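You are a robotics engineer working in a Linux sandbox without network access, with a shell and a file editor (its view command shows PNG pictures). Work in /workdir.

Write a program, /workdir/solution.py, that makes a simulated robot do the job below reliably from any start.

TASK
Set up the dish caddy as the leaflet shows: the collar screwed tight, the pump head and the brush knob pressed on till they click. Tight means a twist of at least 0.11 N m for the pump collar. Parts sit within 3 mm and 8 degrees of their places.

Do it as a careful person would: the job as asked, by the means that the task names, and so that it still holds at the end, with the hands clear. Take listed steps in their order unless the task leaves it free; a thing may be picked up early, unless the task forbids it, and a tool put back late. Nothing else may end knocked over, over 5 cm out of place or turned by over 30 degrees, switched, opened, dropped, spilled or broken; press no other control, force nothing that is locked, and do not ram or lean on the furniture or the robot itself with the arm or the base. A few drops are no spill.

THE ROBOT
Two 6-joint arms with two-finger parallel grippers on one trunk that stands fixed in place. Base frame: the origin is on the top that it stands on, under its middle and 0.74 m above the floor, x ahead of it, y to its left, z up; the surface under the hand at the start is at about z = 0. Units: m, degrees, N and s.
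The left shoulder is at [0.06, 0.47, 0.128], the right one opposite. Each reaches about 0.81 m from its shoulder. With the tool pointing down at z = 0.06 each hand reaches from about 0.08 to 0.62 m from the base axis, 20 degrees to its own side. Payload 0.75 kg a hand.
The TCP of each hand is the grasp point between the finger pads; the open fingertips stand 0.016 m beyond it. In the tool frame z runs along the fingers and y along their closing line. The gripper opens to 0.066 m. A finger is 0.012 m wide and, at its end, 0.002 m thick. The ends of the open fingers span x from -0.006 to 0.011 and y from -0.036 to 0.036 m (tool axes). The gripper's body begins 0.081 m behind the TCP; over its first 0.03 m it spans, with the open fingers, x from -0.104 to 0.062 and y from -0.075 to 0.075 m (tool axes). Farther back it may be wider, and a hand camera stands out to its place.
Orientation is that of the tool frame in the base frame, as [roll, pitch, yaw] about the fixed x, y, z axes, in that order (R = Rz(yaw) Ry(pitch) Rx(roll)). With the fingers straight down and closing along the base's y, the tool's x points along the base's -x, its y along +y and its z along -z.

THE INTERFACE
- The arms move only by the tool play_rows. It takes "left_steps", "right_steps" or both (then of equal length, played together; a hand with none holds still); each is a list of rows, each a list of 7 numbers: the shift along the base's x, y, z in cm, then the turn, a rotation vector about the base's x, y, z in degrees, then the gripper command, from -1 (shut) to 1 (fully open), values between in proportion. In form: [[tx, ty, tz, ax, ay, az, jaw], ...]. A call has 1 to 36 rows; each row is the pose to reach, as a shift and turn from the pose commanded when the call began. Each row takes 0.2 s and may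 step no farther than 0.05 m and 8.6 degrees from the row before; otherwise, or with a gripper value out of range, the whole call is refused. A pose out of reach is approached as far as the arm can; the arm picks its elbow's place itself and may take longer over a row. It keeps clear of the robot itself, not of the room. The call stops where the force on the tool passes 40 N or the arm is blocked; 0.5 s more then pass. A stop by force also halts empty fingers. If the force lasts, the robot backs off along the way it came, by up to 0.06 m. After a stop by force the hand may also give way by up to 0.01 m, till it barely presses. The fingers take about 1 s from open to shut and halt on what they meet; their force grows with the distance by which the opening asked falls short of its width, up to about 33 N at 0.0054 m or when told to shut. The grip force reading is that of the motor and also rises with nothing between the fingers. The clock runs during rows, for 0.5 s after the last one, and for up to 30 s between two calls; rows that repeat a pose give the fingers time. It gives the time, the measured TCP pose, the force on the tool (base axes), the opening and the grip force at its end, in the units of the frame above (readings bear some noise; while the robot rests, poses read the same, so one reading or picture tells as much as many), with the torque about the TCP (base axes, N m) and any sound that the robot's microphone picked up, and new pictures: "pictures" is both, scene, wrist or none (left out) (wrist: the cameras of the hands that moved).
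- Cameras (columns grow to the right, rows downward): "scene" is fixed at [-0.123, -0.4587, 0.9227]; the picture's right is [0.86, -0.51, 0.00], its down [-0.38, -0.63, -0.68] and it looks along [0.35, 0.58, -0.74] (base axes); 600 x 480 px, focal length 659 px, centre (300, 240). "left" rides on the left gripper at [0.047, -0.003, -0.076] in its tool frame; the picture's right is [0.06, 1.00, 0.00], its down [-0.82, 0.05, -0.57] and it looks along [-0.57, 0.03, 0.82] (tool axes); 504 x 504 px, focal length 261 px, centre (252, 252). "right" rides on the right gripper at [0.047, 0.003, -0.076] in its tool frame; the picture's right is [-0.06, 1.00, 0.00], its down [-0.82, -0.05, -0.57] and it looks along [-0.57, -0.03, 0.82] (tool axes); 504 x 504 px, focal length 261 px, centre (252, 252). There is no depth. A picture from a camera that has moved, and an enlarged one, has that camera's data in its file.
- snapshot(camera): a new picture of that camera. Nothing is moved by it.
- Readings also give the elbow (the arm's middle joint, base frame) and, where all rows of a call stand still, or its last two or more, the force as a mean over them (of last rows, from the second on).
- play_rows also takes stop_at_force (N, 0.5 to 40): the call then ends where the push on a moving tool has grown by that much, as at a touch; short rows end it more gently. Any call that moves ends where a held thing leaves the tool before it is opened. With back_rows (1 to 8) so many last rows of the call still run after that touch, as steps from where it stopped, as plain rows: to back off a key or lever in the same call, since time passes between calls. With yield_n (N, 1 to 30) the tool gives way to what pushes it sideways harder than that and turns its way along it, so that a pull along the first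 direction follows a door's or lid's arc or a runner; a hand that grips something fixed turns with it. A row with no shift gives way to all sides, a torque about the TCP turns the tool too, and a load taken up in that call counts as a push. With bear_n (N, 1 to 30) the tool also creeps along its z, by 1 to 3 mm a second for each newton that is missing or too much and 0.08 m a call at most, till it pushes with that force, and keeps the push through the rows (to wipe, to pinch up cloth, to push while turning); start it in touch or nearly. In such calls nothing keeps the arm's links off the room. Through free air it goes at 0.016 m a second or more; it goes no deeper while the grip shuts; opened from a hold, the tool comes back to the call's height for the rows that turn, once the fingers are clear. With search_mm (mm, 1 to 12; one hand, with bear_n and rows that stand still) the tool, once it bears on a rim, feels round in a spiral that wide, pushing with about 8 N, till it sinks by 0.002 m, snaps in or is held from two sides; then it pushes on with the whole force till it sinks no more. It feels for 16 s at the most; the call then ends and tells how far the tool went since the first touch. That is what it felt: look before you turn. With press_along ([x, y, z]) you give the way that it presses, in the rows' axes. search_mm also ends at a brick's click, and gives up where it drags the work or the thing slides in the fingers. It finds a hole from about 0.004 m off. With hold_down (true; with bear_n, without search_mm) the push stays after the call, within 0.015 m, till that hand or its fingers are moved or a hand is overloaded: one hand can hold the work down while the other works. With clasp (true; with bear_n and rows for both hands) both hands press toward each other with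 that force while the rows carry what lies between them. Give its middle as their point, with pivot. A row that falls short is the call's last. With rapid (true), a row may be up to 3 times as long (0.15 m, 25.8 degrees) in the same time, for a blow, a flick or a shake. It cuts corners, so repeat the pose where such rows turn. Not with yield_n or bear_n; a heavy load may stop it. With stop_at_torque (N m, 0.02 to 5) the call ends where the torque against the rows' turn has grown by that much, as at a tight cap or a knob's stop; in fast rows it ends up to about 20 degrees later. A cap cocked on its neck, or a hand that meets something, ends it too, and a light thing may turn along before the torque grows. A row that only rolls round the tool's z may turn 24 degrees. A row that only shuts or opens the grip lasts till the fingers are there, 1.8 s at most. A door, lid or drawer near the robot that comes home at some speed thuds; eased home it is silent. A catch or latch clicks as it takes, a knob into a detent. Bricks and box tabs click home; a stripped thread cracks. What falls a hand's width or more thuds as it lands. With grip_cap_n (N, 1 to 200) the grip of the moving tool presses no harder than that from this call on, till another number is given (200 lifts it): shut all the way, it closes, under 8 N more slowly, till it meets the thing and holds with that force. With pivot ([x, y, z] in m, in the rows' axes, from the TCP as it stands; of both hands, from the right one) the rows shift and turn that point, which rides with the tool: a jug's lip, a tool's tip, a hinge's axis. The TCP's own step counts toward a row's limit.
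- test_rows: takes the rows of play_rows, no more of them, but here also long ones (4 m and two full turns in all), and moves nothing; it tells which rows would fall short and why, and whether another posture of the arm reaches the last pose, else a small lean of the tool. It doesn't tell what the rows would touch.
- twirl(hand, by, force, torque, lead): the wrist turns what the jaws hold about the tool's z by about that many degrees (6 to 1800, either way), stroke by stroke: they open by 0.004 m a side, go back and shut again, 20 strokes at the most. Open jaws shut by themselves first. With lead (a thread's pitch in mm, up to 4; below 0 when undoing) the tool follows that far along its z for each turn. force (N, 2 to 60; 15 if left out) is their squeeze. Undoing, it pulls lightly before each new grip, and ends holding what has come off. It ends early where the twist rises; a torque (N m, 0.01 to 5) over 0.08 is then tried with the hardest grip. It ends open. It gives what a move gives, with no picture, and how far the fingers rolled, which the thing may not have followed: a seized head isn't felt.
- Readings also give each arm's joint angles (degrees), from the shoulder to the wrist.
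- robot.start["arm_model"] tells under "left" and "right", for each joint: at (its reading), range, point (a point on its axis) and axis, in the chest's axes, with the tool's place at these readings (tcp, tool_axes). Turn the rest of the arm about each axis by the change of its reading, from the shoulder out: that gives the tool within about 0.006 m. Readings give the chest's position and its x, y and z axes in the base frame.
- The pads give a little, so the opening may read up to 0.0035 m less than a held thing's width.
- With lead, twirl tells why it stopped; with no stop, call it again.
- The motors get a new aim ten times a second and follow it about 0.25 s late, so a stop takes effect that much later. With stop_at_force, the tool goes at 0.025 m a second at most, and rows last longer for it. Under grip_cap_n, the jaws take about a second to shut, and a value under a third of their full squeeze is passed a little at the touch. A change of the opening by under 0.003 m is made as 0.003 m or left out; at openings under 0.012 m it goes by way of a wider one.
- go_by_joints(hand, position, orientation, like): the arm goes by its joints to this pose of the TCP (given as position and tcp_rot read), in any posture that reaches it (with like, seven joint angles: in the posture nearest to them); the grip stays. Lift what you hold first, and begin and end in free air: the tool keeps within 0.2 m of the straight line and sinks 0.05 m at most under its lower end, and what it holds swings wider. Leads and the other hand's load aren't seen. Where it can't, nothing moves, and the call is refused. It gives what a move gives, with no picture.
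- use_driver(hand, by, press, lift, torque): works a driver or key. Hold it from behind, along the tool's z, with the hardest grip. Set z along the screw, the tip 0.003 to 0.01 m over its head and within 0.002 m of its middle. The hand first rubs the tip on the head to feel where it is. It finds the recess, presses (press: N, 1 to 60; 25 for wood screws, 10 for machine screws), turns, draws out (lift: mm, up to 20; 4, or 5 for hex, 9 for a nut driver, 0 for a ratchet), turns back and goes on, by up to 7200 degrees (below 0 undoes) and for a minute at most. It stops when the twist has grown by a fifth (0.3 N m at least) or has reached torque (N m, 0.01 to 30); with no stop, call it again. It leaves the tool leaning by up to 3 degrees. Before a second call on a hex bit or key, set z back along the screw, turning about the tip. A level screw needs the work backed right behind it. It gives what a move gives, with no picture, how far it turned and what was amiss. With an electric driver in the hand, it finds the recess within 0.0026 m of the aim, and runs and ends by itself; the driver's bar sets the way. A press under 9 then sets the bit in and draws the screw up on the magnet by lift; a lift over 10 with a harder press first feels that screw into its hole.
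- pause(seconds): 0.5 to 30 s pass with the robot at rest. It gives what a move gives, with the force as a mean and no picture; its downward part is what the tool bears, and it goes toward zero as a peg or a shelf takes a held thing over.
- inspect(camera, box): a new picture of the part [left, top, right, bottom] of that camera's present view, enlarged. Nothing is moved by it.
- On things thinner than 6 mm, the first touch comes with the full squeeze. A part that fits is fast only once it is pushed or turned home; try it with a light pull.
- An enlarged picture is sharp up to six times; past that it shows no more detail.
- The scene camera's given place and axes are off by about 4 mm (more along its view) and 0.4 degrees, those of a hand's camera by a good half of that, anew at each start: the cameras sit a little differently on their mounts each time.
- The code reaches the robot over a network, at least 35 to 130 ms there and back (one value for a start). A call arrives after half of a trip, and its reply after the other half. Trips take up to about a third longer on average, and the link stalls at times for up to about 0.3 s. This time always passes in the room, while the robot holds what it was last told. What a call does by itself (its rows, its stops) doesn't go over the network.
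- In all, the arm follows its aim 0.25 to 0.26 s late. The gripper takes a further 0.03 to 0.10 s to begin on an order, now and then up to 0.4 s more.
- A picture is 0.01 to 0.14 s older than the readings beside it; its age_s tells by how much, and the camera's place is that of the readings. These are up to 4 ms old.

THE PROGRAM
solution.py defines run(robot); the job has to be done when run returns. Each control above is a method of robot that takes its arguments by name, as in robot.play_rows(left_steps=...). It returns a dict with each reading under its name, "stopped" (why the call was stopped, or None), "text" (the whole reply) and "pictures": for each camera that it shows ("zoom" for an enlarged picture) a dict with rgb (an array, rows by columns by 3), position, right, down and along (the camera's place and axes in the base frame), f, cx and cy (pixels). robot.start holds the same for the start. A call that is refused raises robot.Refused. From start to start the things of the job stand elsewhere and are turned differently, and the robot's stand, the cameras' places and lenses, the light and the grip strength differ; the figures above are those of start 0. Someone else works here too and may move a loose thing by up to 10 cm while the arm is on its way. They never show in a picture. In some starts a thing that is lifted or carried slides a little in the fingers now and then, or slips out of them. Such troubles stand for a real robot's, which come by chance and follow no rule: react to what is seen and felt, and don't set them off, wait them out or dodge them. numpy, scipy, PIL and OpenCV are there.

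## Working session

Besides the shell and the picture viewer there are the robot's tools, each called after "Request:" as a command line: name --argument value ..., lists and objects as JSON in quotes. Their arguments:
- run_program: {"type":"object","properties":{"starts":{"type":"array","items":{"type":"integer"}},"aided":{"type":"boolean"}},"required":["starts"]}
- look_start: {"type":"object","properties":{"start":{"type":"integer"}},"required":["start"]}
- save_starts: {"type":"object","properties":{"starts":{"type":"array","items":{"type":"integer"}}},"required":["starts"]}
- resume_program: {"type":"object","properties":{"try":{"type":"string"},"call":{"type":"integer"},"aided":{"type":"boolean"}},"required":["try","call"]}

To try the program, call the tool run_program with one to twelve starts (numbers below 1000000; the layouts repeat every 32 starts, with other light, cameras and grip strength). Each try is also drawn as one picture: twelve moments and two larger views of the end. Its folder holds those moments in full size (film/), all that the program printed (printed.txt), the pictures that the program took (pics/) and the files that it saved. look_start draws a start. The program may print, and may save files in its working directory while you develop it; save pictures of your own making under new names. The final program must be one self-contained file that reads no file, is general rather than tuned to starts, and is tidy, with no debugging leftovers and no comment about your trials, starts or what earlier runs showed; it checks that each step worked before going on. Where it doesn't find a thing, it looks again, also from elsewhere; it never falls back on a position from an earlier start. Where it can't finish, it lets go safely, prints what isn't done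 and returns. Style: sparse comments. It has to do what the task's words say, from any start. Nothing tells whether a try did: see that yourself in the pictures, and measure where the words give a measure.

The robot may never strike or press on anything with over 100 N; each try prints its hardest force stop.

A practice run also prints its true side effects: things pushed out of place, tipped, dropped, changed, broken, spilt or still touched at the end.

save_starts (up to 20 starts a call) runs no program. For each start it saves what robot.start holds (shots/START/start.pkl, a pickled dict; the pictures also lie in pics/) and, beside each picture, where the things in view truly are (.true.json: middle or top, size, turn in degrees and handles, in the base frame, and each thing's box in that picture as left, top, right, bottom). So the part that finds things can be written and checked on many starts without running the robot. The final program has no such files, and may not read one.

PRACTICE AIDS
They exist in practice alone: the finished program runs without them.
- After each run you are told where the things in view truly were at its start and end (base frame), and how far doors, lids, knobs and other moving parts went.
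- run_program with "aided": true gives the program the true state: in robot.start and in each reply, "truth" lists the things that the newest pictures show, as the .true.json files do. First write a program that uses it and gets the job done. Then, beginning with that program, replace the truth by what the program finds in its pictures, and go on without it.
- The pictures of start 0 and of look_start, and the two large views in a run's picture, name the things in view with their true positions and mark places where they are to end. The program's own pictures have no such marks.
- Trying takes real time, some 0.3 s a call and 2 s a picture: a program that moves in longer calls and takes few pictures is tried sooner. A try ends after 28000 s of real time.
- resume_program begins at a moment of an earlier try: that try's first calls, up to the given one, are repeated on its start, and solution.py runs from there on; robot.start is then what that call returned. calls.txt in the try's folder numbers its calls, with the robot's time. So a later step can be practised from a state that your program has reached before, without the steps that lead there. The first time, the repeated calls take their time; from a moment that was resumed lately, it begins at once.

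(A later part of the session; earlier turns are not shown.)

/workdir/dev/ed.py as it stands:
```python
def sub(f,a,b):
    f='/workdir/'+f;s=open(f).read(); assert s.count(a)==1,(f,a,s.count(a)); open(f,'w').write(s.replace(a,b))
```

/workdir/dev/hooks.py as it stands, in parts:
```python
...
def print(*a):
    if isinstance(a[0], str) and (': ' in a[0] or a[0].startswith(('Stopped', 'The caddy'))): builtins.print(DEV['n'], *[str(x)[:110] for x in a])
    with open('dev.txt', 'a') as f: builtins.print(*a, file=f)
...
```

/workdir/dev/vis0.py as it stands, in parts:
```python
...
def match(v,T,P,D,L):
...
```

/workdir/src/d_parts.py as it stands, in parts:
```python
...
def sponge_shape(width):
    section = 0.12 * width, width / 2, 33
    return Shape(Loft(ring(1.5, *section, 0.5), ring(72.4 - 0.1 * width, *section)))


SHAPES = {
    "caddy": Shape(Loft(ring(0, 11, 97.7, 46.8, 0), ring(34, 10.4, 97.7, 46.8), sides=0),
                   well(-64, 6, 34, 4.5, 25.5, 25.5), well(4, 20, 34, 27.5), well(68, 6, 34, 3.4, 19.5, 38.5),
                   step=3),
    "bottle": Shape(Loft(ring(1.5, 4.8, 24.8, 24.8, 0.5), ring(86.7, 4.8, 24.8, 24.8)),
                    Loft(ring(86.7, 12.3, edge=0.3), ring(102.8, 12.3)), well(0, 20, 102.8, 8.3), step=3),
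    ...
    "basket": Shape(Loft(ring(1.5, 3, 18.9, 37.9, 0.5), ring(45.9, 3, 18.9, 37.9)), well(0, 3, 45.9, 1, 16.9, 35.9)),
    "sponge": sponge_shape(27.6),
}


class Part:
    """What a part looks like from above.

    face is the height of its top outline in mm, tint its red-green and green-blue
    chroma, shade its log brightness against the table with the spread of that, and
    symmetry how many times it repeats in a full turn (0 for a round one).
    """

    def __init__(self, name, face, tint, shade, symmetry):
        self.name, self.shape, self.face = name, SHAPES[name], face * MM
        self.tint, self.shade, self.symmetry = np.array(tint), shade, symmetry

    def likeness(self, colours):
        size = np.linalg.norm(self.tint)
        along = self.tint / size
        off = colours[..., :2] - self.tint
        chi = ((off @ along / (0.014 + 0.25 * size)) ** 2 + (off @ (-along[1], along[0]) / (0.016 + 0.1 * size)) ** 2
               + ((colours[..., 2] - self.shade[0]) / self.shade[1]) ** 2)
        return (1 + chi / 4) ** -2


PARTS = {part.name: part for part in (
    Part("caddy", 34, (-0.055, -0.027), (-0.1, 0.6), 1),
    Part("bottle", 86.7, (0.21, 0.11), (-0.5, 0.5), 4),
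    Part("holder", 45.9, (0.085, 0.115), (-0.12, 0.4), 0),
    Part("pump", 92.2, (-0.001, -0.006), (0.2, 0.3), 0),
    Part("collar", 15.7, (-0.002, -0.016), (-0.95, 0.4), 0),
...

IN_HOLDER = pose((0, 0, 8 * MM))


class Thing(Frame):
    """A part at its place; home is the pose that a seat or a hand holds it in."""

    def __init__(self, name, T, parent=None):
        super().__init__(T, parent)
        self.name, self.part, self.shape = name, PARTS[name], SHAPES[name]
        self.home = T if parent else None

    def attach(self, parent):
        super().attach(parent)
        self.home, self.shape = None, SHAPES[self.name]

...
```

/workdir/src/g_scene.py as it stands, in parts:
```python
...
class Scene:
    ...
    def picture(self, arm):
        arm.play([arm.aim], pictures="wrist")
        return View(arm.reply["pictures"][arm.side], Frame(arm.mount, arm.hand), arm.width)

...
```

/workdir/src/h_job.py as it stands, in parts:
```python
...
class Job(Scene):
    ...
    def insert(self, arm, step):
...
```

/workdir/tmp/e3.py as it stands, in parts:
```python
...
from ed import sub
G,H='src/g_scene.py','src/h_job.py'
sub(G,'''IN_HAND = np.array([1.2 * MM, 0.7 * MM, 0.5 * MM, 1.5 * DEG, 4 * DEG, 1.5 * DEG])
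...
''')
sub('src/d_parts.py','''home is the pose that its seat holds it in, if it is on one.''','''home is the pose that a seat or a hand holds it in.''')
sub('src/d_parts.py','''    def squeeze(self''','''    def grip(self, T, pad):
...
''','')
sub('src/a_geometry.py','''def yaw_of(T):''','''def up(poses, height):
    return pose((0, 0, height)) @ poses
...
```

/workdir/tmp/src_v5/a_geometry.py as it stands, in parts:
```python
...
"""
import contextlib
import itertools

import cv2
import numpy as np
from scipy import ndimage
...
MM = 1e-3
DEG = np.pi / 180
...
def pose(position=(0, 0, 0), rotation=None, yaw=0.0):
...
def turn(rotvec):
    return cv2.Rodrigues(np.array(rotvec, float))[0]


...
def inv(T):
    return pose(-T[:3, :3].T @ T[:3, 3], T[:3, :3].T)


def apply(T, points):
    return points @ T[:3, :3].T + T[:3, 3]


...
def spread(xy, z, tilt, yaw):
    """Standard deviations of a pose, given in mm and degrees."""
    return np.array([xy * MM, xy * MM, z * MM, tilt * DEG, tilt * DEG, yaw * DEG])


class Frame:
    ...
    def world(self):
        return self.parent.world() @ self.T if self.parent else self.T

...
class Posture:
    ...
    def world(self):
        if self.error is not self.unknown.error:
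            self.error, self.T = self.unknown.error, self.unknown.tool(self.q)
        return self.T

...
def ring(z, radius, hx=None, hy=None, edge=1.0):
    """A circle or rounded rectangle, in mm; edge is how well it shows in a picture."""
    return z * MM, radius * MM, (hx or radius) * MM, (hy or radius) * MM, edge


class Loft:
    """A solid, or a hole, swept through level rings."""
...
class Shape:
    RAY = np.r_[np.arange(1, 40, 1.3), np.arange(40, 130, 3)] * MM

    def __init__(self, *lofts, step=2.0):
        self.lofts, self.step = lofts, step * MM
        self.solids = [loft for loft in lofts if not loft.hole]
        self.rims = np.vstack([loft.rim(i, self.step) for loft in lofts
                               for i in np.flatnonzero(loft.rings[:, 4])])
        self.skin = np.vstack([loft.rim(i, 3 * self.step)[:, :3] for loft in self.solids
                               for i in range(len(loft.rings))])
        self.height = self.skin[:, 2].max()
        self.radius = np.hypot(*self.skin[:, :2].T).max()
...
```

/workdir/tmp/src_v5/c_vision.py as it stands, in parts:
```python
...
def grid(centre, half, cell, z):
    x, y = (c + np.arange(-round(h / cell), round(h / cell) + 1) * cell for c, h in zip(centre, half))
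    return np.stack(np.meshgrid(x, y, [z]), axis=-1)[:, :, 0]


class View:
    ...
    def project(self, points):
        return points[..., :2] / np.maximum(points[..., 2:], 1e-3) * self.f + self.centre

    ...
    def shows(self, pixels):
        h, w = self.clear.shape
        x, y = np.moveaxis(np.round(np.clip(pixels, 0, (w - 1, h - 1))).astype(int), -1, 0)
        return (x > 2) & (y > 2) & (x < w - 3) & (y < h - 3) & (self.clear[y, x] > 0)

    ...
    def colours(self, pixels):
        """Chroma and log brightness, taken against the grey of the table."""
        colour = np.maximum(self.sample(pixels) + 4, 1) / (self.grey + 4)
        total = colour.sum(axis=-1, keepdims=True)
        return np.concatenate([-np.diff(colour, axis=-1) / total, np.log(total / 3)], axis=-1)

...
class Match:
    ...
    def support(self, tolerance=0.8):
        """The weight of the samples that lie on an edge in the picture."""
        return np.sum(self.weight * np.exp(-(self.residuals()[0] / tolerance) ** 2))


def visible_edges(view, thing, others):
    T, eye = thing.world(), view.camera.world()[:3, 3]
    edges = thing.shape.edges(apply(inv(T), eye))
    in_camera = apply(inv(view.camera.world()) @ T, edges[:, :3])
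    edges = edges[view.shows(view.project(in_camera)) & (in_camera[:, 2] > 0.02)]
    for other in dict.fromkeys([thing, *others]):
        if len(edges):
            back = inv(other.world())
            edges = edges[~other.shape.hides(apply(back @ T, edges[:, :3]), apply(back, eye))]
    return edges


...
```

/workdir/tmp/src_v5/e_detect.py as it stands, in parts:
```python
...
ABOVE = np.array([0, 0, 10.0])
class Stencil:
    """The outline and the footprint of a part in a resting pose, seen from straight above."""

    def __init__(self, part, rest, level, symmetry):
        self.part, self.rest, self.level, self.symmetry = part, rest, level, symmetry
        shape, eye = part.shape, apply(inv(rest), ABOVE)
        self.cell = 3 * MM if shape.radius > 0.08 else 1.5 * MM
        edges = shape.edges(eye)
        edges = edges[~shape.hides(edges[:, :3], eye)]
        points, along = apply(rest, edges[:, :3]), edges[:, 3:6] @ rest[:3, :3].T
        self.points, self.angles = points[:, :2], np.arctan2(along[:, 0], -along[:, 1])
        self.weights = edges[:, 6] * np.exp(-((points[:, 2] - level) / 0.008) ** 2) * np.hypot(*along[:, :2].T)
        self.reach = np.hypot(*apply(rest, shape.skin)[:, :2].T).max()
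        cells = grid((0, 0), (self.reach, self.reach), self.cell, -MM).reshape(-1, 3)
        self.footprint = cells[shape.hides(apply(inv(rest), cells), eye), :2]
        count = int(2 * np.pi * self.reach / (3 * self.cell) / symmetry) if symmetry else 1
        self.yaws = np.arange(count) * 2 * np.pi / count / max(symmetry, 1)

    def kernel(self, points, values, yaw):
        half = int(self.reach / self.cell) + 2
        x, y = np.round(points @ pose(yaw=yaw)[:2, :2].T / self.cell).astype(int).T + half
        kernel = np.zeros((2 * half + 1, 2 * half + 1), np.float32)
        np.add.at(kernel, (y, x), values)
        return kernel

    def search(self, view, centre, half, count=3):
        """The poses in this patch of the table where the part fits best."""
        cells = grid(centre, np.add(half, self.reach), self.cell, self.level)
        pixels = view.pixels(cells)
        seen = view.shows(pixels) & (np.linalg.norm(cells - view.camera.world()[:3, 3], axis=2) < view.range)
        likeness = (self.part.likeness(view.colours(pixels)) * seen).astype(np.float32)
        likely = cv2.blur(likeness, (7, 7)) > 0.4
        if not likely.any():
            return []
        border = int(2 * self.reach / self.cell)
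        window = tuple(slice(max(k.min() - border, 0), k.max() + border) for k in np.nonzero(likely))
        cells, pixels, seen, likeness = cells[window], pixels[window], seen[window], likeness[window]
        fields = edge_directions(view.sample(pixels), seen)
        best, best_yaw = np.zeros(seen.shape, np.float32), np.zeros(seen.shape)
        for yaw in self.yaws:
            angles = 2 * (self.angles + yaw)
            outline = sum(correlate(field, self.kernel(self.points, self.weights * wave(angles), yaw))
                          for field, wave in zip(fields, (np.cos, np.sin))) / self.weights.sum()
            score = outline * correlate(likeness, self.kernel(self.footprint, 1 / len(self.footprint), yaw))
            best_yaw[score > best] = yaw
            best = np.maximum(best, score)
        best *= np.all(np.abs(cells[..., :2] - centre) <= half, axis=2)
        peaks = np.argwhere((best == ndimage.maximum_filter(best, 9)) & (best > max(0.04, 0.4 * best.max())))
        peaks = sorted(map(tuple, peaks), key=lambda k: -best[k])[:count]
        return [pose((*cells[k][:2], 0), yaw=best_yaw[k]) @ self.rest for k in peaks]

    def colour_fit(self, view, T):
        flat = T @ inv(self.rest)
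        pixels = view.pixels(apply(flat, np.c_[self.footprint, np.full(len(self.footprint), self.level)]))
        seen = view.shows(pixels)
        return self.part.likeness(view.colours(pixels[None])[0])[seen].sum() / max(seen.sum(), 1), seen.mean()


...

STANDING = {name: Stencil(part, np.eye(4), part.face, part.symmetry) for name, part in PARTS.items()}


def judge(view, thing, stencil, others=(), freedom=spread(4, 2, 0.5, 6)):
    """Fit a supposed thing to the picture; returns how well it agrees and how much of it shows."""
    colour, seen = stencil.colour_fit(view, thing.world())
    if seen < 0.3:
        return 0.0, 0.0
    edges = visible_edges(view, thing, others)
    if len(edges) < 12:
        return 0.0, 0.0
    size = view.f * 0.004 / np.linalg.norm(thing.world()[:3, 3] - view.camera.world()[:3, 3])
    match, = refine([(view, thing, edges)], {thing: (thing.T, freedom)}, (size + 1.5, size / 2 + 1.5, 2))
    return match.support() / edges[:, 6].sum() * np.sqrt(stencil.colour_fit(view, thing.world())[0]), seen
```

```bash
cd /workdir && cat dev/slips.py dev/ed.py dev/final.py; cat dev/leaf.py | head -40; tail -60 runs/022_start1/solution.py
```

```text
"""true in-hand motion during carries"""
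import sys,pickle,glob,numpy as np
sys.path.insert(0,'/workdir/src');from a_geometry import *
np.set_printoptions(precision=0,suppress=True,linewidth=200)
N=0
for pat in sys.argv[1:]:
  for d in sorted(glob.glob(f'/workdir/runs/{pat}*')):
    try: L=pickle.load(open(d+'/log.pkl','rb'))
    except Exception: continue
    prev=None;o=''
    for lk in L['looks']:
        h=lk['held']
        if not h or h not in lk['truth']:
            if not h: prev=None
            continue
        t=lk['truth'][h];H=lk['hand']
        cur=(h,lk['n'],np.r_[apply(inv(H),np.array(t['centre']))/MM],t['yaw']-yaw_of(H)/DEG,t['tilt'])
        if prev and prev[0]==h:
            dp=cur[2]-prev[2];dy=wrap(cur[3]-prev[3],360);N+=1
            if abs(dp[2])>3 or abs(dy)>5 or abs(cur[4]-prev[4])>5: o+=f' {h}@{cur[1]}{dp}y{dy:.0f}t{prev[4]}>{cur[4]}'
        prev=cur
    print(d.split('/')[-1],o)
print(N)
def sub(f,a,b):
    f='/workdir/'+f;s=open(f).read(); assert s.count(a)==1,(f,a,s.count(a)); open(f,'w').write(s.replace(a,b))
"""final.py RUN...: true end state from the aided log (mm, deg), relative to the caddy"""
import sys,pickle,glob,numpy as np
sys.path.insert(0,'/workdir/dev')
from dims2 import NAME
W=dict(bottle=(-64,0,58),collar=(-64,0,106),head=(-64,-12.3,138.3),cup=(4,0,33),brush=(4,0,46),knob=(4,0,73),basket=(68,0,29),sponge=(68,0,45))
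for pat in sys.argv[1:]:
  for d in sorted(glob.glob(f'/workdir/runs/{pat}*')):
    try: L=pickle.load(open(d+'/log.pkl','rb'))
    except Exception: continue
    tr={}
    for _,_,r in L['calls']:
        if r.get('pictures'):
            for t in r.get('truth',[]):
                if t['name'] in NAME: tr[NAME[t['name']]]=t
    c=tr['caddy'];a=np.radians(c['yaw']);R=np.array([[np.cos(a),np.sin(a),0],[-np.sin(a),np.cos(a),0],[0,0,1]]);o=''
    for n,w in W.items():
        e=R@(np.subtract(tr[n]['centre'],(*c['centre'][:2],0))*1e3)-w
        o+=f" {n[:4]}({e[0]:.1f},{e[1]:.1f},{e[2]:.1f})"+(f"t{tr[n]['tilt']}" if tr[n]['tilt']>1 else '')
        if n in('head','sponge'): o+=f"y{(tr[n]['yaw']-c['yaw']+90)%180-90:.0f}"
    print(d.split('/')[-1],o)
import sys;sys.path.insert(0,'/workdir/dev')
from draw import *
import g_scene
np.set_printoptions(linewidth=250)
def survey_views(run,L):
    n0=L['looks'][0]['n'];st=L['states'][n0-1];start=L['calls'][0][2]
    arm=Arm(type('R',(),dict(start=start)),'left');arm.error=st['arms'][0]['error'];V=[]
    for n in range(7,n0):
        r=L['calls'][n][2]
        if 'left' in r.get('pictures',{}) and r['left_gripper_width']>.06:
            arm.read(r);V.append(View(picture(run,L,n),Frame(st['arms'][0]['mount'],arm.hand),arm.width))
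    return V,[Thing(n,T) for n,(T,p) in st['things'].items() if p is None]
if __name__=='__main__':
  for d in sorted(glob.glob('/workdir/runs/02[35]*')):
    run=d.split('/')[-1];L=pickle.load(open(d+'/log.pkl','rb'));V,th=survey_views(run,L);S=[]
    f=find_leaflet(V,1)+find_leaflet(V,-1);tr=[t['centre'][:2] for c in L['calls'] for t in c[2].get('truth',[]) if 'caddy leaflet' in t['name']]
    print(run,len(V),[np.round(x.T[:2,3]*1e3) for x in f],tr[:1])
def dev_state(job):
    def pn(t): return None if t.parent is None else getattr(t.parent, 'name', 'hand')
    arms = [dict(error=a.error, sag=a.sag, aim=a.aim, opening=a.opening, mount=a.mount, res=a.hand.T, held=a.held and a.held.name, hold=a.hold) for a in job.arms]
    return dict(arms=arms, things={n: (t.T, pn(t)) for n, t in job.things.items()}, homes={n: t.home for n, t in job.things.items()}, extra=dict(done=list(job.done), turned=job.turned, mishaps=list(job.mishaps)), fix=[f.T for f in job.fixtures])
def dev_restore(robot):
    import base64
    start, st, n = pickle.loads(base64.b64decode(RESUME))
    robot = dev_wrap(robot); now = robot.start; robot.start = {**start, **now}; DEV['n'] = n
    job = Job(robot); DEV_JOB.append(job)
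    job.things = {n: Thing(n, T) for n, (T, p) in st['things'].items()}
    for n, (T, p) in st['things'].items(): job.things[n].parent = job.things.get(p)
    for k, v in st['extra'].items(): setattr(job, k, v)
    job.fixtures += [leaflet_fixture(T[0, 3] - .0965, T[1, 3]) for T in st['fix'][3:]]
    for n, h in st.get('homes', {}).items(): job.things[n].home = h
    for a, d in zip(job.arms, st['arms']):
        a.error, a.sag, a.aim, a.opening, a.mount, a.hand.T = (d[k] for k in ('error', 'sag', 'aim', 'opening', 'mount', 'res'))
        a.held = job.things.get(d['held']); a.hold = d.get('hold'); a.read(robot.start)
        if a.held: a.held.grip(a.held.T, PAD)
    return job
def brief(r, names):
    tr = dev_truth(r)
    return ' '.join(f"{n}:{np.array(tr[n]['centre']) * 1e3},{tr[n]['yaw']:.0f},t{tr[n]['tilt']}" for n in names if n in tr)


def run(robot):
    robot = dev_wrap(robot); job = Job(robot); DEV_JOB.append(job)
    job.survey(SURVEY); arm = job.left
    rng = np.random.default_rng(int(abs(robot.start['left_position'][0]) * 1e4))
    for step in STEPS:
        thing = job.things[step.name]
        for k in range(3):
            try:
                p = thing.world()[:3, 3]
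                if np.hypot(*(p - arm.shoulder)[:2]) > 0.55: break
                job.pick(arm, step, Seat(levelled(thing.world())))
                spot = job.spots(arm, thing); spot = spot[rng.integers(len(spot))]
                h = rng.uniform(0.02, 0.12)
                T = pose(spot + (0, 0, h), yaw=yaw_of(thing.world())) @ inv(thing.T)
                d = rng.uniform(0, 6.3); d = np.array([np.cos(d), np.sin(d), 0]) * 0.03
                job.go(arm, shifted(T, -d), 0.03)
                arm.opening = arm.width + 0.003
                try: arm.move(shifted(T, d), pace=0.012)
                except Trouble: pass
                arm.held = None; thing.attach(None); arm.opening = OPEN
                job.go(arm, up(T, 0.08), 0.2); arm.play([arm.aim] * 5, pictures='both')
                t = dev_truth(arm.reply).get(step.name)
                if t is None: builtins.print(step.name, round(h / MM), 'gone', end=' | '); del job.things[step.name]; break
                builtins.print(step.name, 'h', round(h / MM), 'd', round(np.hypot(*(np.array(t['centre']) - spot)[:2]) / MM), 'z', round(t['centre'][2] / MM), 't', t['tilt'], 'c', DEV['n'], end=' | ')
                thing.T = pose((*t['centre'][:2], 0), yaw=t['yaw'] * DEG)
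                if t['tilt'] > 5 or step.name == 'pump': break
            except Trouble as e:
                builtins.print(step.name, e, end=' | '); job.let_go(arm, step); break
    dev_save(job)


_run = run
def run(robot):
    try: _run(robot)
    except Exception:
        builtins.print('CRASH'); print(traceback.format_exc()[-700:]); pickle.dump(DEV, open('log.pkl', 'wb'))
```

```bash
cd /workdir && rm -rf tmp/src_v6 && cp -r src tmp/src_v6 && cat dev/draw.py dev/dropv.py && grep -n "Thing(" dev/*.py | cut -c1-140; cat runs/022_start*/printed.txt
```

```text
import sys,pickle,json,glob;sys.path.insert(0,'/workdir/src');sys.path.insert(0,'/workdir/dev')
from g_scene import *
from PIL import Image
from mont import mont
np.set_printoptions(precision=2,suppress=True,linewidth=200)
def looks(run):
    L=pickle.load(open(f'/workdir/runs/{run}/log.pkl','rb'))
    pics={}
    for f in glob.glob(f'/workdir/runs/{run}/pics/*.json'):
        if 'true' in f: continue
        j=json.load(open(f));pics[tuple(np.round(j['position'],4))+tuple(np.round(j['right'],3))]=f,j
    return L,pics
def picture(run,L,n,side='left'):
    off=L['n']-(len(L['calls'])-1)
    p=dict(L['calls'][n-off][2]['pictures'][side]);best=None
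    for f in glob.glob(f'/workdir/runs/{run}/pics/*_{side}.json'):
        j=json.load(open(f));k=int(f.split('/')[-1][:3])
        d=np.abs(np.r_[np.subtract(j['position'],p['position']),np.subtract(j['right'],p['right'])]).sum()+1e-5*abs(k-n)
        if best is None or d<best[0]: best=d,f
    p['rgb']=np.array(Image.open(best[1].replace('.json','.png')).convert('RGB'));return p
def view_of(run,L,lk):
    hand=Frame(lk['hand']);v=View(picture(run,L,lk['n'],lk['side']),Frame(lk['mount'],hand),lk['width'])
    return v,{n:Thing(n,T) for n,T in lk['things'].items()}
def overlay(v,things,s=2,mask=True):
    im=cv2.resize(v.rgb,None,fx=s,fy=s,interpolation=cv2.INTER_CUBIC)
    if mask:
        cs,_=cv2.findContours(cv2.resize(v.clear,None,fx=s,fy=s),cv2.RETR_LIST,cv2.CHAIN_APPROX_NONE);cv2.drawContours(im,cs,-1,(255,255,0),1)
    for t in things.values():
        e=visible_edges(v,t,things.values())
        for p in v.pixels(apply(t.world(),e[:,:3])): cv2.circle(im,tuple(np.round((p+.5)*s-.5).astype(int)),1,(255,0,0),-1)
    return im
if __name__=='__main__':
    run=sys.argv[1];L=pickle.load(open(f'/workdir/runs/{run}/log.pkl','rb'));ims=[]
    for n in map(int,sys.argv[2:]):
        lk=min(L['looks'],key=lambda l:abs(l['n']-n));im=overlay(*view_of(run,L,lk));cv2.putText(im,str(lk['n']),(5,30),0,1,(0,0,255),2);ims.append(im)
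    mont(ims,'/workdir/tmp/m.png',min(len(ims),3 if len(ims)>4 else 2),(.5 if len(ims)>4 else .7) if len(ims)>1 else 1)
import sys,re;sys.path.insert(0,'/workdir/dev')
from draw import *
from dims2 import NAME
ims=[]
for d in sorted(glob.glob('/workdir/runs/022*')):
    run=d.split('/')[-1];L=pickle.load(open(d+'/log.pkl','rb'))
    for e in open(d+'/printed.txt').read().split('|'):
        e=e.split()
        if len(e)==11 and float(e[8])>5:
            n=int(e[10]);p=picture(run,L,n);t=[t for t in L['calls'][n][2]['truth'] if NAME.get(t['name'])==e[0]][0]
            c=apply(inv(placement(p)),np.array(t['centre']));u=c[:2]/c[2]*p['f']+252;h=int(p['f']*.06/c[2])
            im=cv2.resize(cv2.getRectSubPix(p['rgb'],(2*h,2*h),tuple(map(float,u))),(240,240),interpolation=cv2.INTER_CUBIC)
            cv2.putText(im,f"{run[9:]}:{n} {e[0]} {e[8]} z{e[6]}",(2,14),0,.45,(255,0,0),1);ims.append(im)
mont(ims,'/workdir/tmp/m.png',6,1)
dev/draw.py:23:    return v,{n:Thing(n,T) for n,T in lk['things'].items()}
dev/hooks.py:67:    job.things = {n: Thing(n, T) for n, (T, p) in st['things'].items()}
dev/leaf.py:12:    return V,[Thing(n,T) for n,(T,p) in st['things'].items() if p is None]
dev/study.py:9:            job.things[NAME[n]]=Thing(NAME[n],pose((*t['centre'][:2],0),yaw=t['yaw']*DEG))
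dev/study.py:11:    if 'holder' in job.things: job.things['pump']=Thing('pump',IN_HOLDER,job.things['holder'])
dev/study.py:16:        if step.name not in job.things: job.things[step.name]=Thing(step.name,step.seat,job.things[step.base]);o+=f'({step.n
dev/t12.py:14:                t=Thing(n,C);q,seen=judge(v,t,S);ok=np.linalg.norm((t.T-T)[:2,3])<.008 and (not S.symmetry or abs(wrap(yaw_of(
bottle h 85 d 40 z 34 t 79 c 39 | pump h 45 d 24 z 9 t 84 c 53 | collar there is no way to grip it | head h 26 d 83 z 9 t 180 c 69 | cup h 85 d 33 z 13 t 0 c 82 | cup h 35 d 34 z 13 t 0 c 98 | cup h 61 d 25 z 13 t 0 c 113 | brush h 53 d 37 z 23 t 0 c 126 | brush h 21 d 26 z 23 t 0 c 139 | brush h 37 d 34 z 23 t 0 c 154 | knob h 50 d 30 z 17 t 90 c 168 | sponge h 61 d 30 z 36 t 0 c 182 | sponge h 117 d 26 z 36 t 0 c 195 | sponge h 36 d 25 z 36 t 0 c 210 | bottle h 101 d 117 z 25 t 90 c 39 | pump h 78 d 36 z 9 t 84 c 53 | collar h 60 d 28 z 8 t 0 c 68 | collar h 63 d 26 z 8 t 0 c 83 | collar h 98 d 39 z 17 t 90 c 96 | head h 93 d 29 z 9 t 0 c 110 | head h 48 d 88 z 9 t 180 c 123 | cup h 26 d 29 z 13 t 0 c 138 | cup h 89 d 24 z 13 t 0 c 151 | cup h 104 d 38 z 13 t 0 c 165 | brush h 32 d 28 z 23 t 0 c 178 | brush h 92 d 84 z 22 t 89 c 192 | knob h 91 d 55 z 14 t 180 c 207 | sponge h 53 d 59 z 14 t 90 c 222 | bottle h 99 d 39 z 52 t 0 c 36 | bottle h 77 d 31 z 52 t 0 c 50 | bottle h 69 d 29 z 52 t 0 c 64 | pump h 36 d 66 z 33 t 113 c 77 | collar h 62 d 32 z 8 t 0 c 94 | collar h 72 d 30 z 8 t 180 c 109 | head h 45 d 106 z 9 t 90 c 123 | cup h 72 d 34 z 13 t 0 c 137 | cup h 83 d 48 z 13 t 0 c 150 | cup h 93 d 34 z 13 t 0 c 164 | knob h 38 d 28 z 14 t 0 c 177 | knob h 108 d 82 z 14 t 180 c 190 | basket h 56 d 29 z 23 t 0 c 203 | basket h 65 d 27 z 23 t 0 c 218 | basket h 83 d 28 z 23 t 0 c 231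 | bottle h 52 d 39 z 52 t 0 c 36 | bottle h 56 d 41 z 52 t 0 c 50 | bottle h 50 d 21 z 52 t 0 c 64 | pump h 22 d 41 z 9 t 84 c 78 | collar h 109 d 35 z 8 t 0 c 92 | collar h 58 d 67 z 8 t 180 c 107 | head h 83 d 91 z 9 t 180 c 120 | cup h 100 d 32 z 13 t 0 c 134 | cup h 95 d 63 z 13 t 0 c 150 | cup h 52 d 18 z 13 t 0 c 166 | brush h 26 d 16 z 23 t 0 c 179 | brush h 65 d 53 z 23 t 0 c 195 | brush h 70 d 22 z 22 t 89 c 210 | knob h 90 d 30 z 14 t 180 c 228 | sponge h 30 d 36 z 36 t 0 c 243 | sponge h 92 d 10 z 36 t 0 c 258 | sponge h 108 d 42 z 36 t 0 c 273 | 
```

```bash
cd /workdir/dev && python3 dropv.py && python3 slips.py 018 019 020 021 023 025
```

```text
018_start101  bottle@37[-3.  2.  3.]y-0t0>1 collar@100[ 3. -3. -0.]y15t0>2
018_start102  head@207[ 2. -0.  2.]y-0t1>10
018_start103 
018_start104  collar@101[-0.  3. -1.]y6t0>1 cup@234[-1. -2.  5.]y-2t0>6 knob@313[-13.  -2.   3.]y-1t0>2
018_start108  basket@328[-1. -0. -1.]y-0t1>8
018_start128 
019_start103 
019_start105  head@209[ 14. -26.   5.]y1t0>3 knob@288[-16. -15.  -4.]y1t0>1
019_start106  bottle@36[ 0.  5. 25.]y0t0>5 bottle@41[-1.  5. -9.]y-1t5>14 bottle@46[-0. -3. -4.]y1t14>10 bottle@51[  1.  -4. -12.]y-1t10>2 head@226[-1. -5.  4.]y-5t0>5
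019_start107 
019_start109 
019_start110  bottle@35[ 1.  6. 15.]y-0t0>2
019_start111 
019_start112 
019_start113 
019_start114  pump@66[-0.  1. -1.]y-8t0>0
019_start115  sponge@366[-1.  1. -4.]y1t6>18 sponge@384[ 2. -1. -8.]y1t17>41 sponge@390[ 2.  0. -4.]y-0t41>3
019_start116  brush@251[3. 3. 0.]y7t0>2 basket@313[0. 0. 6.]y0t0>1
023_start103 
023_start117  head@200[2. 2. 0.]y-10t0>2
023_start118 
023_start119  head@203[ 2. -1.  1.]y9t0>2
023_start120 
023_start121  basket@338[6. 1. 3.]y0t0>1
023_start122 
023_start123 
023_start124 
023_start125 
023_start126 
023_start130  sponge@353[ 3. -8.  4.]y-0t0>2
025_start129 
025_start131 
025_start132  basket@336[-8.  9.  8.]y0t0>2 sponge@366[11.  8. -3.]y0t0>2
025_start147 
025_start148  bottle@35[ 1. -0.  3.]y-0t0>1 collar@104[ 0.  1. -0.]y-0t1>10 head@201[-0. -3.  0.]y10t0>2
025_start149 
025_start151 
025_start155  cup@231[10. -8.  4.]y-0t0>2
025_start156  bottle@36[-1.  1.  3.]y0t0>1 basket@325[-2. -2.  5.]y0t0>0 sponge@350[ 0. -1.  6.]y0t0>0
025_start157  collar@94[-2.  1. -1.]y9t0>0 sponge@360[-16.  -0.   4.]y-1t0>2
025_start158 
025_start159 
1387
```

View /workdir/tmp/m.png

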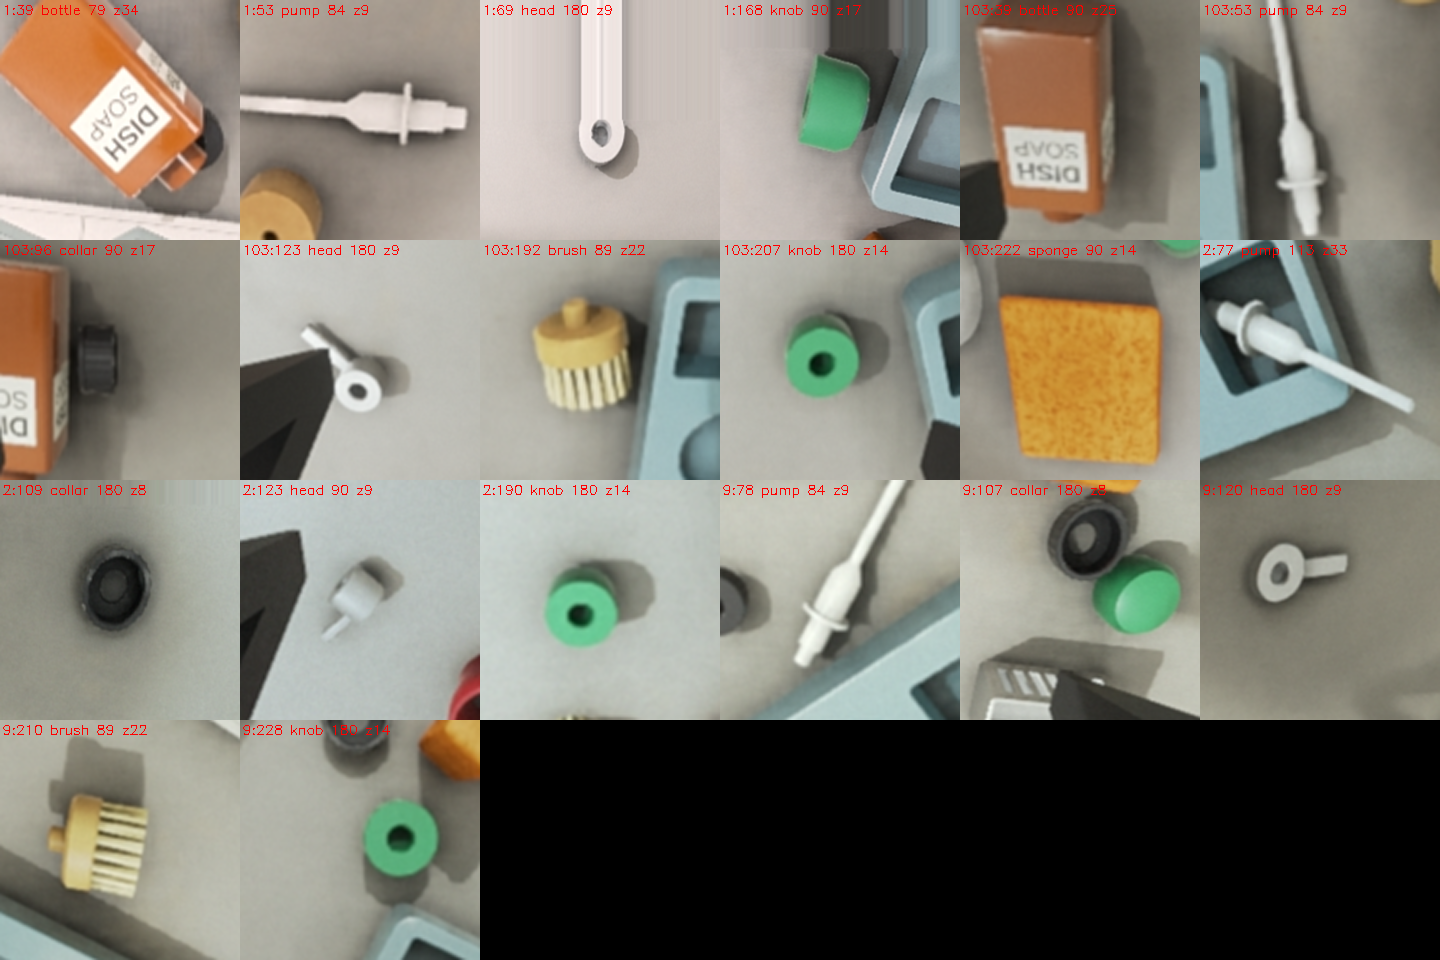

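```bash
cd /workdir && cat > tmp/e1.py <<'EOF'
import sys;sys.path.insert(0,'/workdir/dev')
from ed import sub
A='src/a_geometry.py';D='src/d_parts.py';E='src/e_detect.py';G='src/g_scene.py';C='src/c_vision.py'
sub(A,"import contextlib\nimport itertools\n","import contextlib\nimport copy\nimport functools\nimport itertools\n")
sub(A,"""    RAY = np.r_[np.arange(1, 40, 1.3), np.arange(40, 130, 3)] * MM
""","""    RAY = np.r_[np.arange(1, 40, 1.3), np.arange(40, 130, 3)] * MM
    rest = np.eye(4)
""")
open('/workdir/'+A,'a').write('''

class Tumbled:
    """A shape that lies turned over on the table, with one of its points above the origin."""

    def __init__(self, shape, rotation, point):
        self.rest = pose((*-rotation[:2] @ point, -(shape.skin @ rotation[2]).min()), rotation)
        self.shape, self.back, self.skin = shape, inv(self.rest), apply(self.rest, shape.skin)
        self.height = self.skin[:, 2].max()
        self.radius = np.hypot(*self.skin[:, :2].T).max()

    def distance(self, points):
        return self.shape.distance(apply(self.back, points))

    def hides(self, points, eye):
        return self.shape.hides(apply(self.back, points), apply(self.back, eye))

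    def edges(self, eye):
        edges = self.shape.edges(apply(self.back, eye))
        return np.c_[apply(self.rest, edges[:, :3]), edges[:, 3:6] @ self.rest[:3, :3].T, edges[:, 6]]
''')
sub(C,'''    edges = edges[view.shows(view.project(in_camera)) & (in_camera[:, 2] > 0.02)]
    for other in dict.fromkeys([thing, *others]):
        if len(edges):
            back = inv(other.world())
            edges = edges[~other.shape.hides(apply(back @ T, edges[:, :3]), apply(back, eye))]
    return edges
''','''    edges = edges[view.shows(view.project(in_camera)) & (in_camera[:, 2] > 0.02)]
    return edges[uncovered(apply(T, edges[:, :3]), eye, dict.fromkeys([thing, *others]))]
''')
sub(C,'''def visible_edges(view, thing, others):''','''def uncovered(points, eye, things):
    free = np.ones(len(points), bool)
    for thing in things:
        back = inv(thing.world())
        free[free] = ~thing.shape.hides(apply(back, points[free]), apply(back, eye))
    return free


def visible_edges(view, thing, others):''')

sub(D,'''    "sponge": sponge_shape(27.6),
}
''','''    "sponge": sponge_shape(27.6),
}


def bored(name, radius, depth):
    bore = Loft(ring(-5, radius, edge=0), ring(0, radius, edge=1.5), ring(depth, radius, edge=0), hole=True)
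    return Shape(*SHAPES[name].lofts, bore, step=1.5)


UNDERSIDES = {
    **SHAPES, "collar": bored("collar", 13, 13), "head": bored("head", 4, 10), "knob": bored("knob", 6, 11),
    "brush": Shape(Loft(ring(0, 20, edge=0.3), ring(23.5, 20, edge=0), sides=0.5), *SHAPES["brush"].lofts[1:]),
}
''')
sub(D,'''        self.tint, self.shade, self.symmetry = np.array(tint), shade, symmetry
''','''        self.tint, self.shade, self.symmetry = np.array(tint), shade, symmetry
        self.better, self.falls = None, []

    def fall(self, tilt, spin, point, width, face, symmetry=1):
        """Add the pose that this one tips into about its y axis, once spun about z.

        Gripped at that point, across that width, the part can be tipped back.
        """
        fallen = copy.copy(self)
        rotation = turn((0, tilt * DEG, 0)) @ turn((0, 0, spin * DEG)) @ self.shape.rest[:3, :3]
        fallen.shape = Tumbled(UNDERSIDES[self.name], rotation, np.array(point) * MM)
        fallen.face, fallen.symmetry, fallen.better = face * MM, symmetry, self
        fallen.middle, fallen.width = apply(fallen.shape.rest / MM, np.array(point) * MM)[2], width
        self.falls.append(fallen)
        return fallen
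''')
sub(D,'''

IN_HOLDER = pose((0, 0, 8 * MM))
''','''
PARTS["bottle"].fall(90, 0, (0, 0, 50), 50, 48)
PARTS["pump"].fall(84, 0, (0, 0, 101), 12, 10)
PARTS["collar"].fall(90, 0, (0, 0, 8), 32.5, 18).fall(90, 0, (0, 0, 8), 32.5, 15.7, 0)
PARTS["head"].fall(90, 0, (0, -12.3, 12), 45.6, 12).fall(90, 0, (0, -12.3, 12), 45.6, 14)
PARTS["cup"].fall(90, 0, (0, 0, 13), 54, 30).fall(90, 0, (0, 0, 13), 54, 24.3, 0)
PARTS["brush"].fall(88, 0, (0, 0, 29), 44, 25).fall(60, 0, (0, 0, 29), 44, 30)
PARTS["knob"].fall(90, 0, (0, 0, 11), 34, 19).fall(90, 0, (0, 0, 11), 34, 24.2, 0)
PARTS["basket"].fall(90, 90, (0, 0, 30), 38, 75).fall(90, 90, (0, 0, 23.7), 46, 37.8)
PARTS["basket"].falls[0].fall(90, 0, (0, 0, 30), 38, 44.4, 2)
PARTS["sponge"].fall(90, 0, (0, 0, 42), 66, 27.6)

IN_HOLDER = pose((0, 0, 8 * MM))
''')
sub(D,'''    def __init__(self, name, T, parent=None):
        super().__init__(T, parent)
        self.name, self.part, self.shape = name, PARTS[name], SHAPES[name]
''','''    def __init__(self, part, T, parent=None):
        super().__init__(T, parent)
        self.name, self.part, self.shape = part.name, part, part.shape
''')
sub(D,"self.home, self.shape = None, SHAPES[self.name]","self.home, self.shape = None, self.part.shape")

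sub(E,'''    """The outline and the footprint of a part in a resting pose, seen from straight above."""

    def __init__(self, part, rest, level, symmetry):
        self.part, self.rest, self.level, self.symmetry = part, rest, level, symmetry
        shape, eye = part.shape, apply(inv(rest), ABOVE)
        self.cell = 3 * MM if shape.radius > 0.08 else 1.5 * MM
        edges = shape.edges(eye)
        edges = edges[~shape.hides(edges[:, :3], eye)]
        points, along = apply(rest, edges[:, :3]), edges[:, 3:6] @ rest[:3, :3].T
        self.points, self.angles = points[:, :2], np.arctan2(along[:, 0], -along[:, 1])
        self.weights = edges[:, 6] * np.exp(-((points[:, 2] - level) / 0.008) ** 2) * np.hypot(*along[:, :2].T)
        self.reach = np.hypot(*apply(rest, shape.skin)[:, :2].T).max()
        cells = grid((0, 0), (self.reach, self.reach), self.cell, -MM).reshape(-1, 3)
        self.footprint = cells[shape.hides(apply(inv(rest), cells), eye), :2]
        count = int(2 * np.pi * self.reach / (3 * self.cell) / symmetry) if symmetry else 1
        self.yaws = np.arange(count) * 2 * np.pi / count / max(symmetry, 1)
''','''    """The outline and the footprint of a part, seen from straight above."""

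    def __init__(self, part):
        self.part, self.reach, shape = part, part.shape.radius, part.shape
        self.cell = 3 * MM if part.name == "caddy" else 1.5 * MM
        edges = shape.edges(ABOVE)
        x, y, z, dx, dy, _, weights = edges[~shape.hides(edges[:, :3], ABOVE)].T
        self.points, self.angles = np.c_[x, y], np.arctan2(dx, -dy)
        self.weights = weights * np.exp(-((z - part.face) / 0.008) ** 2) * np.hypot(dx, dy)
        cells = grid((0, 0), (self.reach, self.reach), self.cell, -MM).reshape(-1, 3)
        self.footprint = cells[shape.hides(cells, ABOVE), :2]
        count = int(2 * np.pi * self.reach / (3 * self.cell) / part.symmetry) if part.symmetry else 1
        self.yaws = np.arange(count) * 2 * np.pi / count / max(part.symmetry, 1)
''')
sub(E,"self.cell, self.level)\n        pixels = view.pixels(cells)","self.cell, self.part.face)\n        pixels = view.pixels(cells)")
sub(E,"yaw=best_yaw[k]) @ self.rest for k in peaks]","yaw=best_yaw[k]) for k in peaks]")
sub(E,'''    def colour_fit(self, view, T):
        flat = T @ inv(self.rest)
        pixels = view.pixels(apply(flat, np.c_[self.footprint, np.full(len(self.footprint), self.level)]))
        seen = view.shows(pixels)
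        return self.part.likeness(view.colours(pixels[None])[0])[seen].sum() / max(seen.sum(), 1), seen.mean()
''','''    def colour_fit(self, view, T, others=()):
        """How well the colour agrees where nothing covers the part, and what share of it is in the picture."""
        cells = self.footprint[::len(self.footprint) // 150 + 1]
        points = apply(T, np.c_[cells, np.full(len(cells), self.part.face)])
        pixels = view.pixels(points)
        seen = view.shows(pixels)
        likeness = self.part.likeness(view.colours(pixels[None])[0])
        free = seen & uncovered(points, view.camera.world()[:3, 3], others)
        return likeness[free].sum() / max(free.sum(), seen.sum() / 3, 1), seen.mean()
''')
sub(E,'''STANDING = {name: Stencil(part, np.eye(4), part.face, part.symmetry) for name, part in PARTS.items()}


def judge(view, thing, stencil, others=(), freedom=spread(4, 2, 0.5, 6)):
    """Fit a supposed thing to the picture; returns how well it agrees and how much of it shows."""
    colour, seen = stencil.colour_fit(view, thing.world())
''','''stencil_of = functools.lru_cache(maxsize=None)(Stencil)


def judge(view, thing, others):
    """Fit a supposed thing to the picture; returns how well it agrees and how much of it shows."""
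    stencil = stencil_of(thing.part)
    seen = stencil.colour_fit(view, thing.world())[1]
''')
sub(E,'''{thing: (thing.T, freedom)}, (size + 1.5, size / 2 + 1.5, 2))
    return match.support() / edges[:, 6].sum() * np.sqrt(stencil.colour_fit(view, thing.world())[0]), seen''','''{thing: (thing.T, spread(4, 2, 0.5, 6))},
                    (size + 1.5, size / 2 + 1.5, 2))
    colour = stencil.colour_fit(view, thing.world(), others)[0]
    return match.support() / edges[:, 6].sum() * np.sqrt(colour), seen''')
EOF
python3 tmp/e1.py && cd src && python3 -c "
from e_detect import *
for p in PARTS.values():
    for f in p.falls: print(f.name, np.round(f.shape.rest[:3,3]/MM,1), round(f.shape.height/MM,1), round(f.middle,1), np.round(f.shape.rest[:3,:3],1).tolist(), len(stencil_of(f).yaws))
"
```

```text
bottle [-50.    0.   24.8] 49.6 24.8 [[0.0, 0.0, 1.0], [0.0, 1.0, 0.0], [-1.0, 0.0, 0.0]] 76
pump [-100.4    0.     2.9] 24.7 13.4 [[0.1, 0.0, 1.0], [0.0, 1.0, 0.0], [-1.0, 0.0, 0.1]] 140
collar [-8.  0. 16.] 32.0 16.0 [[0.0, 0.0, 1.0], [0.0, 1.0, 0.0], [-1.0, 0.0, 0.0]] 24
collar [-0.   0.  15.7] 15.7 7.7 [[-1.0, 0.0, 0.0], [0.0, 1.0, 0.0], [-0.0, 0.0, -1.0]] 1
head [-12.   12.3  10.4] 20.9 10.4 [[0.0, 0.0, 1.0], [0.0, 1.0, 0.0], [-1.0, 0.0, 0.0]] 35
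head [-0.  12.3 17.5] 17.5 5.5 [[-1.0, 0.0, 0.0], [0.0, 1.0, 0.0], [-0.0, 0.0, -1.0]] 31
cup [-13.    0.   26.8] 53.7 26.8 [[0.0, 0.0, 1.0], [0.0, 1.0, 0.0], [-1.0, 0.0, 0.0]] 41
cup [-0.   0.  25.8] 24.3 12.8 [[-1.0, 0.0, 0.0], [0.0, 1.0, 0.0], [-0.0, 0.0, -1.0]] 1
brush [-29.   0.  21.] 44.1 22.0 [[0.0, 0.0, 1.0], [0.0, 1.0, 0.0], [-1.0, 0.0, 0.0]] 49
brush [-15.4   0.   41.6] 52.1 17.0 [[-0.8, 0.0, 0.5], [0.0, 1.0, 0.0], [-0.5, 0.0, -0.8]] 45
knob [-11.    0.   16.7] 33.4 16.7 [[0.0, 0.0, 1.0], [0.0, 1.0, 0.0], [-1.0, 0.0, 0.0]] 28
knob [-0.   0.  25.7] 24.2 14.7 [[-1.0, 0.0, 0.0], [0.0, 1.0, 0.0], [-0.0, 0.0, -1.0]] 1
basket [-30.    0.   37.9] 75.8 37.9 [[0.0, -0.0, 1.0], [1.0, 0.0, 0.0], [-0.0, 1.0, 0.0]] 47
basket [ -0.  -23.7  18.9] 37.8 18.9 [[-0.0, 1.0, 0.0], [0.0, -0.0, 1.0], [1.0, 0.0, -0.0]] 61
basket [-0.   0.  45.9] 44.4 15.9 [[-0.0, 1.0, 0.0], [1.0, 0.0, 0.0], [-0.0, 0.0, -1.0]] 28
sponge [-42.    0.   13.8] 27.6 13.8 [[0.0, 0.0, 1.0], [0.0, 1.0, 0.0], [-1.0, 0.0, 0.0]] 72
```

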